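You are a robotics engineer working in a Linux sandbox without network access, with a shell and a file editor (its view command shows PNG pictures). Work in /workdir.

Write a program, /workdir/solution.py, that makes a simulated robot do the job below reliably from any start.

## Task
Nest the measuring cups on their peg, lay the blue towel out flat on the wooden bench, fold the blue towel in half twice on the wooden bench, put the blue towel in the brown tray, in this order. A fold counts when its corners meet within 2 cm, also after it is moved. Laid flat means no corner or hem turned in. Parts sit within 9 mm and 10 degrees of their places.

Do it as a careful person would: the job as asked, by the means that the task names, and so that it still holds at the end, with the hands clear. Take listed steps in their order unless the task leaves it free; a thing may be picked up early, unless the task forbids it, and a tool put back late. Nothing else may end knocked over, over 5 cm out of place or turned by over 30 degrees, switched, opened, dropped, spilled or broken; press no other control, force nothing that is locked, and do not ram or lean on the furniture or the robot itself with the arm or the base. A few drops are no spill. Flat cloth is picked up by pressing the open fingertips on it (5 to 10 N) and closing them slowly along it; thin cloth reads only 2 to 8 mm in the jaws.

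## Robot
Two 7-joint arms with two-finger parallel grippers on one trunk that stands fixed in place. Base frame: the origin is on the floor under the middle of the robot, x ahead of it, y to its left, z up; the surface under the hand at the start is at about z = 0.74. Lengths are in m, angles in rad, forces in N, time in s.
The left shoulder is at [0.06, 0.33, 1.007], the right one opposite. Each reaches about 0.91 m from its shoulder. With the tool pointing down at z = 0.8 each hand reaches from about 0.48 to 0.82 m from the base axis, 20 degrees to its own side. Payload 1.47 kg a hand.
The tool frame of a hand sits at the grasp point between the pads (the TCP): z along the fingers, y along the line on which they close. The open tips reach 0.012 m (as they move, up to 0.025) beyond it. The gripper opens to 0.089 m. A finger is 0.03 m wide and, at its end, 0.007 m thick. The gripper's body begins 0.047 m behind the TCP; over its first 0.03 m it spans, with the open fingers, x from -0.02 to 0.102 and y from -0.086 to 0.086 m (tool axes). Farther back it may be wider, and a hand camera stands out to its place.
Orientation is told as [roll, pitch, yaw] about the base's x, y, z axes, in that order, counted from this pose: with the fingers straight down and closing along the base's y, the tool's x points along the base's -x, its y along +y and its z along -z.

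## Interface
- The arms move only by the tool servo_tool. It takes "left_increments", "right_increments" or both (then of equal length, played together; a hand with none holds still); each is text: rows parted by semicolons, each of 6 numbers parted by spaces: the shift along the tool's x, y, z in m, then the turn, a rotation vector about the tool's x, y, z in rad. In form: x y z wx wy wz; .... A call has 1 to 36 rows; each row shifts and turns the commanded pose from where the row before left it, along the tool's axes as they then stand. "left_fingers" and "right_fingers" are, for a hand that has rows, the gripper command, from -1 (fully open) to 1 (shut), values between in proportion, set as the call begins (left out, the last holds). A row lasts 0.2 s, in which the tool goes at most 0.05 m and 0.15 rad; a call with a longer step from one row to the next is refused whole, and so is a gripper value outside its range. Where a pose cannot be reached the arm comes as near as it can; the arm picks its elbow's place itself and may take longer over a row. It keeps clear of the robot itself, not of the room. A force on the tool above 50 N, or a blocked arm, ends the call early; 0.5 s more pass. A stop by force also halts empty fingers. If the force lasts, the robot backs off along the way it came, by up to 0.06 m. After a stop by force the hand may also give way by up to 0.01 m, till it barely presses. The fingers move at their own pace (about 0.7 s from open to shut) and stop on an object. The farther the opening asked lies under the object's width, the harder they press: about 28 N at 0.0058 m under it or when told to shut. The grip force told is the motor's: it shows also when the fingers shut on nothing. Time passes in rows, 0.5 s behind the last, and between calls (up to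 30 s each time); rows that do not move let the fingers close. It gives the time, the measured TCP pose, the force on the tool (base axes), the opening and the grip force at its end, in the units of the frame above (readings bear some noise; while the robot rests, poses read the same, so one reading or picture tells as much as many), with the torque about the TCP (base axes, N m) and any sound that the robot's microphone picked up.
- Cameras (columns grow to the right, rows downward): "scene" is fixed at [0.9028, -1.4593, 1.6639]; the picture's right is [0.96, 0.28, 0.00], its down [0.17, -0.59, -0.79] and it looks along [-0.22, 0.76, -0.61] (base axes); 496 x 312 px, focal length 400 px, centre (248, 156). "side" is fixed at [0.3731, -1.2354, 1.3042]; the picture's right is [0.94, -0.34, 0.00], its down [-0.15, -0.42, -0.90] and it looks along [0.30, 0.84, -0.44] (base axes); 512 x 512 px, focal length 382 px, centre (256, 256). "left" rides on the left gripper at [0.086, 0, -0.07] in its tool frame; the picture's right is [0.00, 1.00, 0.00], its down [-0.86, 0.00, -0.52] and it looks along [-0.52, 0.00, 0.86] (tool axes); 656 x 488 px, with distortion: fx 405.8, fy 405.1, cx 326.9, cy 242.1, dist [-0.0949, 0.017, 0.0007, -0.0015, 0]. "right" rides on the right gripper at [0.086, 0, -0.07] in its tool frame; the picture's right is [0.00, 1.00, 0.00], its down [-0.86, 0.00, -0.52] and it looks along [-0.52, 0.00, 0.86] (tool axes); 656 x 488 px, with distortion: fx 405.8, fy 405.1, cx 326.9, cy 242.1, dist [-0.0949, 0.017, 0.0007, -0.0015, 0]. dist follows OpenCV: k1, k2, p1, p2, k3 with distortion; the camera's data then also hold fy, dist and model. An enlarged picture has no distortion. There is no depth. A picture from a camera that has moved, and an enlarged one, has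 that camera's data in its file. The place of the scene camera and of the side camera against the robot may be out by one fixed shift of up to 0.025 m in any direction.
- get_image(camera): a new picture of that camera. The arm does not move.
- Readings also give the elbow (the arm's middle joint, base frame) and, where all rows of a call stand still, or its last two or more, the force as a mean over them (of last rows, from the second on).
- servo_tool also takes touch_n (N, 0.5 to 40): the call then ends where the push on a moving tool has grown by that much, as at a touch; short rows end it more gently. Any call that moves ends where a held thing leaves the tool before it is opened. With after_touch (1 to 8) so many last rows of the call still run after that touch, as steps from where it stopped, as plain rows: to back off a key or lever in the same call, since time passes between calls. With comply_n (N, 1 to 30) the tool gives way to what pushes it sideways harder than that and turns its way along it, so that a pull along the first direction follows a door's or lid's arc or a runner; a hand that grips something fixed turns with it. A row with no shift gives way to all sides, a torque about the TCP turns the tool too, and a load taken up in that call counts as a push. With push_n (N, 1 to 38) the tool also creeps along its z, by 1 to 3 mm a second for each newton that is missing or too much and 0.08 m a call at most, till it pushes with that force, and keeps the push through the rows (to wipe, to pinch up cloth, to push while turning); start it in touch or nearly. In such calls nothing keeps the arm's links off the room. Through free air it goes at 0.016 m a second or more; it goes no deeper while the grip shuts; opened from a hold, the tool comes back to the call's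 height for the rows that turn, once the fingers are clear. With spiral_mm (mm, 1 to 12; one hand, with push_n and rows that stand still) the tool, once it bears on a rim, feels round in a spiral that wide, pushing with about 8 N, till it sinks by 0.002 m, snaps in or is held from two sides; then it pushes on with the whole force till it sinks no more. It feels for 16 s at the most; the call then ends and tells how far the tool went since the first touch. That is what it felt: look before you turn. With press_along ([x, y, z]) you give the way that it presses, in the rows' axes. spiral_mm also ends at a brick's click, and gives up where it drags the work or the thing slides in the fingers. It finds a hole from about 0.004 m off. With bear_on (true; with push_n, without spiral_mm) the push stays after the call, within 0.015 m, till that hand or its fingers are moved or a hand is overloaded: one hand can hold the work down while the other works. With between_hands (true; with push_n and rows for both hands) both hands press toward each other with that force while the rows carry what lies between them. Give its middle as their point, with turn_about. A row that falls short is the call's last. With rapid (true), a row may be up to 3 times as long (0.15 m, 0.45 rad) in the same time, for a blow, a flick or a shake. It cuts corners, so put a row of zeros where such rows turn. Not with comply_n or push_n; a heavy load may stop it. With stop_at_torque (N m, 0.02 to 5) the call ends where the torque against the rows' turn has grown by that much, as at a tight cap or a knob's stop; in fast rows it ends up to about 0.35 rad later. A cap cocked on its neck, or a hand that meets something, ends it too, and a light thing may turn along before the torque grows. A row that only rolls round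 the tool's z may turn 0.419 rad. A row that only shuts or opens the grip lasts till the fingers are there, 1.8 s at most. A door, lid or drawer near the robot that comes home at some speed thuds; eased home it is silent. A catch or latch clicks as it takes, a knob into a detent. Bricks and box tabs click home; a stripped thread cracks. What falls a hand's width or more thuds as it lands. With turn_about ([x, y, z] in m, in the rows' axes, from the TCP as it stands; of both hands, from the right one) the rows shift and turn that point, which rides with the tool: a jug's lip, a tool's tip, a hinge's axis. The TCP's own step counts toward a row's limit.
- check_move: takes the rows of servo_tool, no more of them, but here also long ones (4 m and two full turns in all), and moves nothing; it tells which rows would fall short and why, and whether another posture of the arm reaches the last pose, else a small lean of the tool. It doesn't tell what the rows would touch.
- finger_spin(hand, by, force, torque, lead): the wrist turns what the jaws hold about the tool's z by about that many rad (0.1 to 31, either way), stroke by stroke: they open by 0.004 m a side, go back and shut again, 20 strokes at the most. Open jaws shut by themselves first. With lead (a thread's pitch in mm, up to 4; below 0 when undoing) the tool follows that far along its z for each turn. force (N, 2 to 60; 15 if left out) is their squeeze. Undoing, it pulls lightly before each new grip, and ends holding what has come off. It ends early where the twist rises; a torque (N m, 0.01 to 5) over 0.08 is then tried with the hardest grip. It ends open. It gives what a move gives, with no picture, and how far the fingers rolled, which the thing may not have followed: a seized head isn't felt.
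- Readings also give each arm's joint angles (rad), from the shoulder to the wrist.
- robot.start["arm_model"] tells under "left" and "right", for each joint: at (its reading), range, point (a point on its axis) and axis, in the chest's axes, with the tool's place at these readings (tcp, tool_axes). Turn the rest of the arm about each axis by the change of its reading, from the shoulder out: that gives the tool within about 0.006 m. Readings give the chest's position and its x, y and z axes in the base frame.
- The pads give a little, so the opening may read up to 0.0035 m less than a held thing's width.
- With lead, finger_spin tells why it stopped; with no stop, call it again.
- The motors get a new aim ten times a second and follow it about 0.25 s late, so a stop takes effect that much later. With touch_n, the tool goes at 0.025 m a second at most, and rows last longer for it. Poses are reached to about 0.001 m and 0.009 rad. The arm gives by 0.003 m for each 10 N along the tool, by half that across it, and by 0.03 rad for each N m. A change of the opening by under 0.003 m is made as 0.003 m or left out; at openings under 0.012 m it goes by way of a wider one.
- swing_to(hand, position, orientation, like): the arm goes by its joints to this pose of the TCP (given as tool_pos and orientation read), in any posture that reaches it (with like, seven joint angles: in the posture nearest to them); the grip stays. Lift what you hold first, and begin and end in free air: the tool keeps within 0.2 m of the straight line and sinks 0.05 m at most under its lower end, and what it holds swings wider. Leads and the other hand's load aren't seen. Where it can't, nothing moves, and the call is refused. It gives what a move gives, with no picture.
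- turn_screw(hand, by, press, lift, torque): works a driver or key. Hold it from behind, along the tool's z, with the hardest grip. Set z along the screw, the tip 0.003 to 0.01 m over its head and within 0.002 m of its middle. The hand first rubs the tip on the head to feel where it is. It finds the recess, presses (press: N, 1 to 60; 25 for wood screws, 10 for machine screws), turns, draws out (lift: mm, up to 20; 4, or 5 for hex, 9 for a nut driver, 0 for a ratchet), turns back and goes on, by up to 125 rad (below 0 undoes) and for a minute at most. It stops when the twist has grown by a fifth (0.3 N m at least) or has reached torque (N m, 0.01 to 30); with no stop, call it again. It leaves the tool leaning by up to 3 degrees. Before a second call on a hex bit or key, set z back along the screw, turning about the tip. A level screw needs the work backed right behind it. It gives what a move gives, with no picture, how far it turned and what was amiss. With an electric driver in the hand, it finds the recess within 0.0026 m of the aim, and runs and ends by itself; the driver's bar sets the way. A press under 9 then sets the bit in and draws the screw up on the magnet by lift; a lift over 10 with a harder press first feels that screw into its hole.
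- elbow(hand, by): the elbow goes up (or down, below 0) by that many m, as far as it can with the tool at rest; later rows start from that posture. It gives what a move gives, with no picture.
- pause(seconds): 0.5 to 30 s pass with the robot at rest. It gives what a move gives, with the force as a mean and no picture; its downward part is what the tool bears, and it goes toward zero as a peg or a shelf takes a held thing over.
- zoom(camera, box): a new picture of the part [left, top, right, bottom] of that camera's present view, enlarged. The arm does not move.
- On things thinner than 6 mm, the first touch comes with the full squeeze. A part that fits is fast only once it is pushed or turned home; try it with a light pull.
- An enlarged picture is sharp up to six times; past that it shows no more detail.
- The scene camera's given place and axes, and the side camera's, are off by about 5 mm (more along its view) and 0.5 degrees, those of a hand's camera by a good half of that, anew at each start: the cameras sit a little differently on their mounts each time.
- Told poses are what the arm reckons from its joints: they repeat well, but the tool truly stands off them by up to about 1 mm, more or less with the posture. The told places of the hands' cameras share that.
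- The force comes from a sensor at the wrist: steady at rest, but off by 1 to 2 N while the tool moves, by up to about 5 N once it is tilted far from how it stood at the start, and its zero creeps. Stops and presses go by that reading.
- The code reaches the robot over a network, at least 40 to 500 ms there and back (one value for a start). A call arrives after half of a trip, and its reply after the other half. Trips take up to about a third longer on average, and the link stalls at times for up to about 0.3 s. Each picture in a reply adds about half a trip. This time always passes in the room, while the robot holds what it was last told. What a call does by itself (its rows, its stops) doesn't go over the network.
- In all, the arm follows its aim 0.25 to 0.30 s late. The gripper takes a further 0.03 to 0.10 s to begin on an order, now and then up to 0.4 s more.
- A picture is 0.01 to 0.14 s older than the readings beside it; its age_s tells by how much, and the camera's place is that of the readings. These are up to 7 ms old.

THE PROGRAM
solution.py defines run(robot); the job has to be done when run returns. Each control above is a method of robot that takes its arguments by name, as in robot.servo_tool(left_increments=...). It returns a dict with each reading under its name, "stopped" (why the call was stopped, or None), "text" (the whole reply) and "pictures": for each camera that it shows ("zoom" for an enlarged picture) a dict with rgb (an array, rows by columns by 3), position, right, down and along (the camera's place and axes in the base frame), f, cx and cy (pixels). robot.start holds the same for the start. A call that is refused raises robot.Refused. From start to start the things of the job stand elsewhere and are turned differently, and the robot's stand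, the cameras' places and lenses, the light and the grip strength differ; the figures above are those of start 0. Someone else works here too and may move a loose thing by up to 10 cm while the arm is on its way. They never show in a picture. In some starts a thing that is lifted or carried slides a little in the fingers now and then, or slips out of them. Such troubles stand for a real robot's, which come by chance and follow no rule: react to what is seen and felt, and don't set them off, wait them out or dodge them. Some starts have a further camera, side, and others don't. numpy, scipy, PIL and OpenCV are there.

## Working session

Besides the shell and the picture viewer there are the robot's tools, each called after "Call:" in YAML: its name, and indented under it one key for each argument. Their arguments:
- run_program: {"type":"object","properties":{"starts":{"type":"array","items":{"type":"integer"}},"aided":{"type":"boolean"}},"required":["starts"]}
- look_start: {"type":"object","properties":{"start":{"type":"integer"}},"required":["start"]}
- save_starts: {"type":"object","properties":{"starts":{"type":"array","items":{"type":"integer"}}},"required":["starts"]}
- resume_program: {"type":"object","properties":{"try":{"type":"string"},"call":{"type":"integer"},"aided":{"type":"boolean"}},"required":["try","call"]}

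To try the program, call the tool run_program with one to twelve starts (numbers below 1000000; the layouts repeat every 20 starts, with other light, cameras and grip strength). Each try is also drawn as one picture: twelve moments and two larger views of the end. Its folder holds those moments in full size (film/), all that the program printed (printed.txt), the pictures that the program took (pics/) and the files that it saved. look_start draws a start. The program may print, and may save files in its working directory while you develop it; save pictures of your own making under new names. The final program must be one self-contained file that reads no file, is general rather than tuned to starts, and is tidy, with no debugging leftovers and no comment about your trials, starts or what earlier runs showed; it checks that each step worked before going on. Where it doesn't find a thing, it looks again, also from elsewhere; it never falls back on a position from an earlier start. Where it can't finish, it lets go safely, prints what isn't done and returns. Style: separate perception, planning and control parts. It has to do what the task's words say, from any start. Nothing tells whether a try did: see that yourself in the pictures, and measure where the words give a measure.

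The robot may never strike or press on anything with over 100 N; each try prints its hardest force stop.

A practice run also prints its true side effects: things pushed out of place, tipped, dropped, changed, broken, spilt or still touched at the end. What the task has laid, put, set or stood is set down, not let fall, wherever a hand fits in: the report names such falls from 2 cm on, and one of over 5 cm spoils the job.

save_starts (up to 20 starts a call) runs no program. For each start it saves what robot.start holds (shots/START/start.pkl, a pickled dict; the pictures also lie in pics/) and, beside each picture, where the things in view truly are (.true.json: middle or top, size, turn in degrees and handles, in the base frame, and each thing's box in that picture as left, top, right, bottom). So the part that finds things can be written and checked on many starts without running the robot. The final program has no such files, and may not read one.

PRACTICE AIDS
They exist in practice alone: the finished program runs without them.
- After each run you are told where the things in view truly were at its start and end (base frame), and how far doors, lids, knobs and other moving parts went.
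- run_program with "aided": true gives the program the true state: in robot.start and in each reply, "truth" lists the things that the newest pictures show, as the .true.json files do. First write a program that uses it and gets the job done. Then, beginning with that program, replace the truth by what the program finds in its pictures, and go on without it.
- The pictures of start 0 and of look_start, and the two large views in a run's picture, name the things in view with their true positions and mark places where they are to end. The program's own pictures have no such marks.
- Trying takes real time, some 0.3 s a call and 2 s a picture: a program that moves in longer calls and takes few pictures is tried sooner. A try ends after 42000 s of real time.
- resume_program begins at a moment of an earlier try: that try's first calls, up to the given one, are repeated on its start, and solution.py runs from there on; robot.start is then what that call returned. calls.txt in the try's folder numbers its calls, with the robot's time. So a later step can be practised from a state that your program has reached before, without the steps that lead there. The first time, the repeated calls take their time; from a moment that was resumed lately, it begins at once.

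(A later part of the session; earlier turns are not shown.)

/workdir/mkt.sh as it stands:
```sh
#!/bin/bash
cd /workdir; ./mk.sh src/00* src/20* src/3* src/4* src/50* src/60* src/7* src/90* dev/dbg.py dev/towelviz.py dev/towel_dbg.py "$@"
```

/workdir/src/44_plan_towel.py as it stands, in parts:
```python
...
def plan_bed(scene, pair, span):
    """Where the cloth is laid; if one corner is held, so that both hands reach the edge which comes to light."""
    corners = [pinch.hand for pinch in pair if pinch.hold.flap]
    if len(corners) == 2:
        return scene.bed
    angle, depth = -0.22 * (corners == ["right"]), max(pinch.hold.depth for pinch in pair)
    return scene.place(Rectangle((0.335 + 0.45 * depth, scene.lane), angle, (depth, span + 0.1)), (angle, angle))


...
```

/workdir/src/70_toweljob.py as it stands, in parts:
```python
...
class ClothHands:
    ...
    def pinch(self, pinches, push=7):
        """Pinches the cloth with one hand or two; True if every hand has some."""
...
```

```bash
cd /workdir && cat src/00* && cat dev/towel_dbg.py dev/dbg.py dev/towelviz.py src/90*
```

```text
"""Nest the measuring cups, lay the towel flat, fold it twice and put it in the tray."""
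from functools import cached_property, lru_cache
from itertools import combinations, product

import cv2
import numpy as np
from scipy.spatial.transform import Rotation

HANDS = ("left", "right")
SIDE = {"left": 1.0, "right": -1.0}
OTHER = {"left": "right", "right": "left"}
UP = np.array([0.0, 0.0, 1.0])
BENCH_Z = 0.74

# ----------------------------------------------------------------------------
# Geometry
# ----------------------------------------------------------------------------
FINGERS_DOWN = np.diag([-1.0, 1.0, -1.0])


def unit(v):
    v = np.asarray(v, float)
    return v / max(np.linalg.norm(v), 1e-12)


def wrap(angle):
    return (angle + np.pi) % (2 * np.pi) - np.pi


def heading(v):
    return float(np.arctan2(v[1], v[0]))


def direction(angle):
    return np.array([np.cos(angle), np.sin(angle)])


def normal(v):
    """The plane vector turned a quarter turn counterclockwise."""
    return np.array([-v[1], v[0]])


def at_height(xy, z):
    return np.array([xy[0], xy[1], z])


def turn(vector):
    return cv2.Rodrigues(np.asarray(vector, float))[0]


def turn_vector(matrix):
    return Rotation.from_matrix(matrix).as_rotvec()


def tool_axes(yaw, lean=(0.0, 0.0)):
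    """Fingers down at this yaw, then swung toward the plane vector lean by its length (rad)."""
    return turn([lean[1], -lean[0], 0.0]) @ turn([0.0, 0.0, yaw]) @ FINGERS_DOWN


class Pose:
    """A place and axes (the columns of a rotation); a * b is b, given in the frame a."""

    def __init__(self, place=(0.0, 0.0, 0.0), axes=np.eye(3)):
        self.place, self.axes = np.array(place, float), np.array(axes, float)

    def __mul__(self, other):
        return Pose(self.apply(other.place), self.axes @ other.axes)

    def apply(self, points):
        return np.asarray(points) @ self.axes.T + self.place

    def inverse(self):
        return Pose(-self.place @ self.axes, self.axes.T)

    def moved(self, shift, twist=(0.0, 0.0, 0.0)):
        """Shifted and turned along the axes of the frame it is given in."""
        return Pose(self.place + shift, turn(twist) @ self.axes)

    def offset_from(self, other):
        """The shift and twist by which the other pose is moved onto this one."""
        return np.r_[self.place - other.place, turn_vector(self.axes @ other.axes.T)]

    def toward(self, other, share):
        return self.moved(*(share * other.offset_from(self)).reshape(2, 3))

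    def angle_to(self, other):
        return float(np.linalg.norm(turn_vector(self.axes.T @ other.axes)))

    def distance_to(self, other):
        return float(np.linalg.norm(self.place - other.place))


def circle(radius, z, x=0.0, count=64):
    angles = np.arange(count) * 2 * np.pi / count
    return np.c_[x + radius * np.cos(angles), radius * np.sin(angles), np.full(count, z)]


def box(xs, ys, zs):
    return np.array([[x, y, z] for x in xs for y in ys for z in zs], float)


# ----------------------------------------------------------------------------
# The hand, in its tool frame
# ----------------------------------------------------------------------------
FULL_OPENING = 0.0888
ARM_RADIUS = 0.06
BALL = np.r_[circle(1.08, 0.0, count=8), circle(0.76, 0.76, count=8), circle(0.76, -0.76, count=8), [UP, -UP]]
HAND_BALLS = np.array([[0.086, 0, -0.07, 0.032]] + [[0, side * 0.03, z, radius] for side in (1, -1) for z, radius in
                                                    ((-0.015, 0.03), (-0.075, 0.042), (-0.125, 0.042))])
CAMERA = Pose([0.0863, 0.0, -0.0704], turn([0, -0.5434, 0]) @ turn([0, 0, np.pi / 2]))


def tip_reach(opening):
    """How far the fingertips stand beyond the TCP; they swing on links as they close."""
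    return float(np.interp(opening, [0.0, 0.02, 0.05, 0.07, FULL_OPENING], [0.0275, 0.027, 0.024, 0.0195, 0.0125]))


def finger_parts(opening):
    """The two fingers with their links, each as the corner points of a convex body."""
    tip, pad = tip_reach(opening), opening / 2
    finger = np.r_[box((-0.016, 0.016), (pad, pad + 0.009), (tip + 0.001,)),
                   box((-0.017, 0.017), (pad, pad + 0.013), (tip - 0.04,))]
    link = box((-0.019, 0.019), (pad - 0.002, pad + 0.035), (tip - 0.038, tip - 0.075))
    return [part * [1, side, 1] for part in (finger, link) for side in (1, -1)]


def hand_parts(opening):
    """The fingers, the gripper's body and the camera with its stalk."""
    return finger_parts(opening) + [box((-0.04, 0.04), (-0.066, 0.066), (-0.06, -0.15)),
                                    np.r_[box((0.066, 0.106), (-0.022, 0.022), (-0.052, -0.088)),
                                          box((0.03,), (-0.01, 0.01), (-0.115, -0.13))]]
import glob, json
def truth_of(job, corner):
    t = job.arms.robot.thing('towel')
    if not t: return ''
    K = np.array(t['own_corners'])
    if isinstance(corner, np.ndarray):
        d = np.linalg.norm(K[:, :2] - corner, axis=1); return '(%.2f %.2f) #%d@%.0f' % (*corner, d.argmin(), d.min() * 1000)
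    k = np.linalg.norm(K[:, :2] - corner.place, axis=1).argmin()
    return '%s gap%.0f true#%d err %s z%.3f' % (corner.hem, corner.gap * 1000, k, np.round((corner.place - K[k, :2]) * 1000), K[k, 2])
NLOOK = [0]
def record(job, towel):
    r = job.arms.robot; t = r.thing('towel'); NLOOK[0] += 1
    log('LOOK', NLOOK[0], 'call', r.n, 't=%.0f' % r.t, 'held', list(job.held), 'area %.3f' % (towel.area / .1512 if towel.found else 0), 'open', t and t.get('lies_open'),
        [('%.2f' % c.score, truth_of(job, c)) for c in towel.corners] if towel.found and not FOLDED[0] else '', t and t['own_corners'])
    if towel.found and (towel.area > 0.13 or FOLDED[0]):
        q = Quad(towel); log('  QUAD sides', q.sides, 'gaps', np.round(q.gaps * 1000), 'len', np.round(np.array(q.lengths) * 1000).astype(int), 'wid', np.round(np.array(q.widths) * 1000).astype(int))
    y = job.scene.lane if not towel.found or abs(towel.middle[1] - job.scene.lane) < 0.15 else towel.middle[1]
    im = draw_map(towel, (0.2, y - 0.3), (0.84, y + 0.3), extra=t['own_corners'] if t else (), corners=not FOLDED[0])
    cv2.imwrite('map_%02d.png' % NLOOK[0], im); MAP0[0] = np.array([0.2, y - 0.3])
FOLDED = [0]
def order_pairs(pairs): return pairs
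def shake(job): pass
def tell_plan(job, towel, plan, took):
    if not plan: return log('ACTION none took %.1f' % took)
    pair = plan[0]; d = [p.hold.drawback for p in pair if hasattr(p.hold, 'drawback')]
    kind = 'hem' if all(p.hold.flap for p in pair) else 'edge' if any(p.hold.flap for p in pair) else 'blind'
    log('ACTION', kind, np.round(d, 2), 'best %.2f' % hold_pairs(towel)[0][0].drawback, [truth_of(job.hands, p.hold.spot) for p in pair], 'faces', [int(p.face()) for p in pair], 'took %.1f' % took)
    f = 'map_%02d.png' % NLOOK[0]; im = cv2.imread(f)
    if im is not None:
        for p in pair:
            a, b = ((np.array([p.hold.spot + k * PINCH / 2 * p.hold.way for k in (1, -1)]) - MAP0[0]) / 0.002)[:, ::-1].round().astype(int)
            cv2.line(im, tuple(a), tuple(b), (0, 0, 255) if p.hand == 'left' else (0, 140, 255), 3)
        cv2.imwrite(f, im)
MAP0 = [0]
def close_shots(hands, tag): pass
def setup(robot, cups=True):
    r = Spy(robot); arms = Arms(r); eyes = Eyes(arms)
    views = survey(arms, eyes)
    job = CupJob(arms, eyes, views['left'])
    tray = find_tray(views['right'])
    edge = find_bench_edge(views['left'] + views['right'])
    if cups:
        arms.travel({'right': rest_pose('right')}); log('CUPS', job.run())
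    scene = Scene(edge, tray, job.board, [c for c in job.cups.values() if c and (cups or job.board.gap(c.pose.place) < 0)])
    log('SCENE edge %.3f lane %.3f' % (edge, scene.lane), scene.bed.middle, scene.bed.angle)
    return r, arms, eyes, ClothHands(arms, eyes, scene)

def fold_errors(r, tag):
    t = r.thing('towel'); K = np.array(t['own_corners']) if t else None
    if t: log('ERR', tag, 'pairs', np.round((K[0] - K[1]) * 1000), np.round((K[3] - K[2]) * 1000), 'max4 %.0f' % (1000 * max(np.linalg.norm(a - b) for a in K for b in K)), 'flat4 %.0f' % (1000 * max(np.linalg.norm((a - b)[:2]) for a in K for b in K)), 'top', t['top_z'], np.round((K - K.mean(0) * [1, 1, 0] - [0, 0, 0.741]) * 1000).astype(int).tolist())
def load_pic(f):
    d = json.load(open(f[:-4] + '.json')); d['rgb'] = cv2.imread(f)[:, :, ::-1].copy(); return d
def resume_setup(robot, run):
    """Rebuilds what the survey of an earlier try found."""
    first = pickle.load(open('/workdir/shots/%d/start.pkl' % start_no(), 'rb'))
    r = Spy(robot); now = dict(robot.start); r.start = first
    arms = Arms(r); eyes = Eyes(arms); views = {}
    for hand in HANDS:
        pics = [load_pic(f) for f in sorted(glob.glob('/workdir/runs/%s_start%d/pics/*_%s.png' % (run, start_no(), hand)))[1:5]]
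        tools = [told_pose(p) * eyes.tool_in_camera[hand] for p in pics]
        views[hand] = eyes.calibrate(hand, [(p, t, [t.apply(part) for part in finger_parts(FULL_OPENING)]) for p, t in zip(pics, tools)])[1:]
    job = CupJob(arms, eyes, views['left'])
    scene = Scene(find_bench_edge(views['left'] + views['right']), find_tray(views['right']), job.board, [job.cups['teal']])
    arms.state = now; arms.aim = {hand: arms.pose(hand) for hand in HANDS}
    return r, arms, eyes, ClothHands(arms, eyes, scene)
def run_no():
    import re
    m = re.search(r'(\d+)_', os.path.basename(os.getcwd())); return int(m.group(1)) if m else 0

# ---- development only ----
import time, os, pickle, builtins
np.set_printoptions(precision=3, suppress=True, linewidth=250)
_log = open('log.txt', 'a')
def log(*a): builtins.print(*a, file=_log, flush=True)
def start_no():
    import re
    m = re.search(r'start(\d+)', os.getcwd()); return int(m.group(1)) if m else 0
class Spy:
    def __init__(s, robot):
        s._r = robot; s.start = robot.start; s.Refused = robot.Refused; s.n = 0; s.truth = robot.start.get('truth'); s.t = 0
    def __getattr__(s, name):
        f = getattr(s._r, name)
        def call(**kw):
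            t = time.time(); s.n += 1
            try: r = f(**kw)
            except s.Refused as e:
                log('#%d %s REFUSED %s' % (s.n, name, str(e)[:200])); raise
            if r.get('truth'): s.truth = r['truth']
            if 'time' in r:
                s.t = r['time']
                hs = [h for h in HANDS if h + '_increments' in kw or kw.get('hand') == h] or HANDS
                opts = {k: v for k, v in kw.items() if 'incr' not in k and k not in ('position', 'orientation', 'like', 'hand')}
                rows = [kw[k].count(';') + 1 for k in kw if 'incr' in k]
                log('#%d t=%.1f w=%.0f %s%s %s' % (s.n, r['time'], time.time() - t, name[:5], rows[:1], ' '.join('%s=%s' % (k[:8], round(v, 2) if isinstance(v, float) else v) for k, v in opts.items())),
                    ' | '.join('%s %s %s F%s op%.4f/%.0f q%s' % (h[0], np.array(r[h + '_tool_pos']), np.round(r[h + '_orientation'], 2), np.array(r[h + '_contact_force']), r[h + '_opening'], r[h + '_gripper_force'], np.round(r[h + '_joint angles'], 1)) for h in hs),
                    (r['stopped'] or '')[:110], r.get('sound', ''))
            else: log('#%d %s %s' % (s.n, name, kw.get('camera', '')))
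            return r
        return call
    def thing(s, key):
        for t in s.truth or []:
            if key in t['name']: return t
    def towel(s, cam='scene'):
        s.get_image(camera=cam); t = s.thing('towel')
        if t: log('   TOWEL open', t.get('lies_open'), 'top', t.get('top_z'), t.get('own_corners'), {k: v for k, v in t.items() if k not in ('name', 'centre', 'corners', 'top_z', 'own_corners', 'lies_open', 'box')})
        return t
def report(r, cup):
    t = r.thing(cup.name + ' measuring') if r.truth else None
    out = 'share %.2f at %s tilt %.1f yaw %.1f' % (cup.share, cup.pose.place * 1000, np.degrees(cup.tilt), np.degrees(heading(cup.pose.axes[:, 0])))
    if t:
        mid = cup.pose.apply([(HANDLE_END - CUP_RADIUS[cup.name]) / 2, 0, (-CUP_HEIGHT + PEG_HEIGHT * (cup.name == 'teal')) / 2])
        out += ' | err %s yaw %.1f truetilt %s' % (np.round((mid - t['centre']) * 1000, 1), np.degrees(wrap(heading(cup.pose.axes[:, 0]) - np.radians(t['yaw'] - 90))), t.get('tilt'))
    return out
def draw_map(m, low=(0.2,-0.5), high=(0.86,0.22), sc=1.0, extra=(), corners=True):
    g=Grid(0.002/sc,low,high)
    v=m.views[0]; px=v.project(np.dstack([g.xy,np.full(g.xy.shape[:2],CLOTH_Z)])); im=sample(v.rgb,px)[...,::-1].astype(np.uint8).copy(); im[~v.shows(px)]//=3
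    P=lambda p:tuple(np.round(g.cells(p)).astype(int))
    if m.found:
        for p in m.outline[::3]: cv2.circle(im,P(p),0,(0,200,0))
        for c in m.corners if corners else []:
            cv2.line(im,P(c.place),P(c.at(0.05,0)),(0,255,0)); cv2.line(im,P(c.place),P(c.at(0,0.025)),(0,255,0))
            cv2.putText(im,'%s%.0f/%.0f'%(c.hem[0],c.score*100,c.gap*1000),P(c.at(-0.015,-0.02)),0,0.4,(0,0,0),1,cv2.LINE_AA)
    for p in extra: cv2.circle(im,P(p),3,(255,0,255),1)
    return im


# ----------------------------------------------------------------------------
# The job
# ----------------------------------------------------------------------------
def survey(arms, eyes):
    """Each hand looks over its half of the bench from three sides, which also calibrates its camera."""
    shots = {hand: [eyes.shoot(hand)] for hand in HANDS}
    for around, lean in ((-1.6, 0.0), (0.0, 0.37), (1.6, 0.0)):
        arms.travel({hand: plan_view(arms.model[hand], np.array([0.53, 0.32 * SIDE[hand], BENCH_Z + 0.03]), 0.5,
                                     around * SIDE[hand], lean) for hand in HANDS})
        for hand in HANDS:
            shots[hand].append(eyes.shoot(hand))
    return {hand: eyes.calibrate(hand, shots[hand])[1:] for hand in HANDS}
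```

```bash
cd /workdir && python3 - <<'E'
f='src/44_plan_towel.py'; s=open(f).read()
s=s.replace("""angle, depth = -0.22 * (corners == ["right"]), max(pinch.hold.depth for pinch in pair)""","""angle, depth = -0.22 * (corners == ["right"]), min(max(pinch.hold.depth for pinch in pair), 0.38)""")
open(f,'w').write(s)
E
./mkt.sh dev/run_t4.py && P=030_start1/pics; timeout 500 python3 dev/fake.py 030_start1 $P/015_right.png $P/131_right.png $P/055_right.png $P/197_right.png $P/282_right.png $P/301_right.png | tail -5; grep -v '^#' tmp/fake_start1/log.txt | sed -e 's/\[\[.*//' | cut -c1-170 | tail -40
```

```text
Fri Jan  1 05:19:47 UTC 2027
OUT OF REACH left [ 0.589 -0.097  0.79 ] [-0.105  0.283 -0.953]
OUT OF REACH left [ 0.589 -0.097  0.79 ] [-0.105  0.283 -0.953]
OUT OF REACH left [ 0.589 -0.097  0.9  ] [-0.105  0.283 -0.953]
SCENE edge 0.264 lane -0.058 [ 0.525 -0.058] 0.0
STYLE {'slant': 0, 'flap': 0.022, 'side_flap': 0.02, 'iron': True, 'shake': True, 'fold1': (0.046, 8)}
LOOK 1 call 13 t=14 held [] area 0.290 open None [] None
ACTION blind [1.17] best 0.85 ['', ''] faces [1, 1] took 3.5
  PINCH {'left': 0.0035, 'right': 0.0035}
  SPAN 0.331 of 0.331 [0. 0. 0.] [0. 0. 0.]
  SHAKEN
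LOOK 2 call 28 t=44 held [] area 0.612 open None [('0.84', '')] None
ACTION edge [0.37] best -0.15 ['', ''] faces [-1, -1] took 2.3
  PINCH {'left': 0.0035, 'right': 0.0035}
  SPAN 0.331 of 0.331 [0. 0. 0.] [0. 0. 0.]
  SHAKEN
LOOK 3 call 51 t=78 held [] area 0.638 open None [('0.98', ''), ('0.93', '')] None
ACTION hem [-1.] best -1.00 ['', ''] faces [1, 1] took 0.1
  PINCH {'left': 0.0035, 'right': 0.0035}
  SPAN 0.331 of 0.331 [0. 0. 0.] [0. 0. 0.]
  SHAKEN
LOOK 4 call 72 t=113 held [] area 0.998 open None [('0.97', ''), ('0.95', ''), ('0.97', '')] None
  QUAD sides [0.454 0.335 0.454 0.334] gaps [24.  3. 11.  6.] len [450 454 454 454 454 452 454 454 456 456] wid [332 336 334 332 334 333 336 334 334 338]
RESULT flat False look 4 t 104.5
ACTION hem [-1.] best -1.00 ['', ''] faces [1, 1] took 0.1
  PINCH {'left': 0.0035, 'right': 0.0035}
  SPAN 0.331 of 0.331 [0. 0. 0.] [0. 0. 0.]
  SHAKEN
LOOK 5 call 93 t=145 held [] area 1.009 open None [('0.98', ''), ('0.94', ''), ('0.98', ''), ('0.96', '')] None
  QUAD sides [0.458 0.335 0.458 0.333] gaps [10.  8. 10.  8.] len [456 458 458 456 458 458 458 458 458 460] wid [334 336 332 334 334 332 334 334 336 338]
RESULT flat True look 5 t 135.9
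ACTION fold 0.046 8
  PINCH {'left': 0.0035, 'right': 0.0035}
LOOK 6 call 110 t=168 held [] area 0.521 open None  None
  QUAD sides [0.233 0.334 0.231 0.346] gaps [11.  4.  2.  7.] len [231 233 232 233 231 231 232 232 232 232] wid [345 345 343 342 339 337 337 337 335 338]
ACTION fold 0.044 10
  PINCH {'left': 0.0035, 'right': 0.0035}
LOOK 7 call 129 t=196 held [] area 0.290 open None  None
  QUAD sides [0.172 0.195 0.233 0.236] gaps [ 1. 30.  7. 49.] len [148 151 217 222 219 232 238 227 218 193] wid [208 240 250 249 240 227 209 188 215 197]
ACTION carry [ 0.435 -0.125] [-0.452 -0.892]
  PINCH 0.0035
LOOK 8 call 144 t=220 held [] area 0.612 open None  None
  QUAD sides [0.24  0.273 0.53  0.284] gaps [15. 12. 34. 65.] len [323 327 331 351 370 398 420 433 442 440] wid [255 262 251 242 234 231 228 235 244 254]
```

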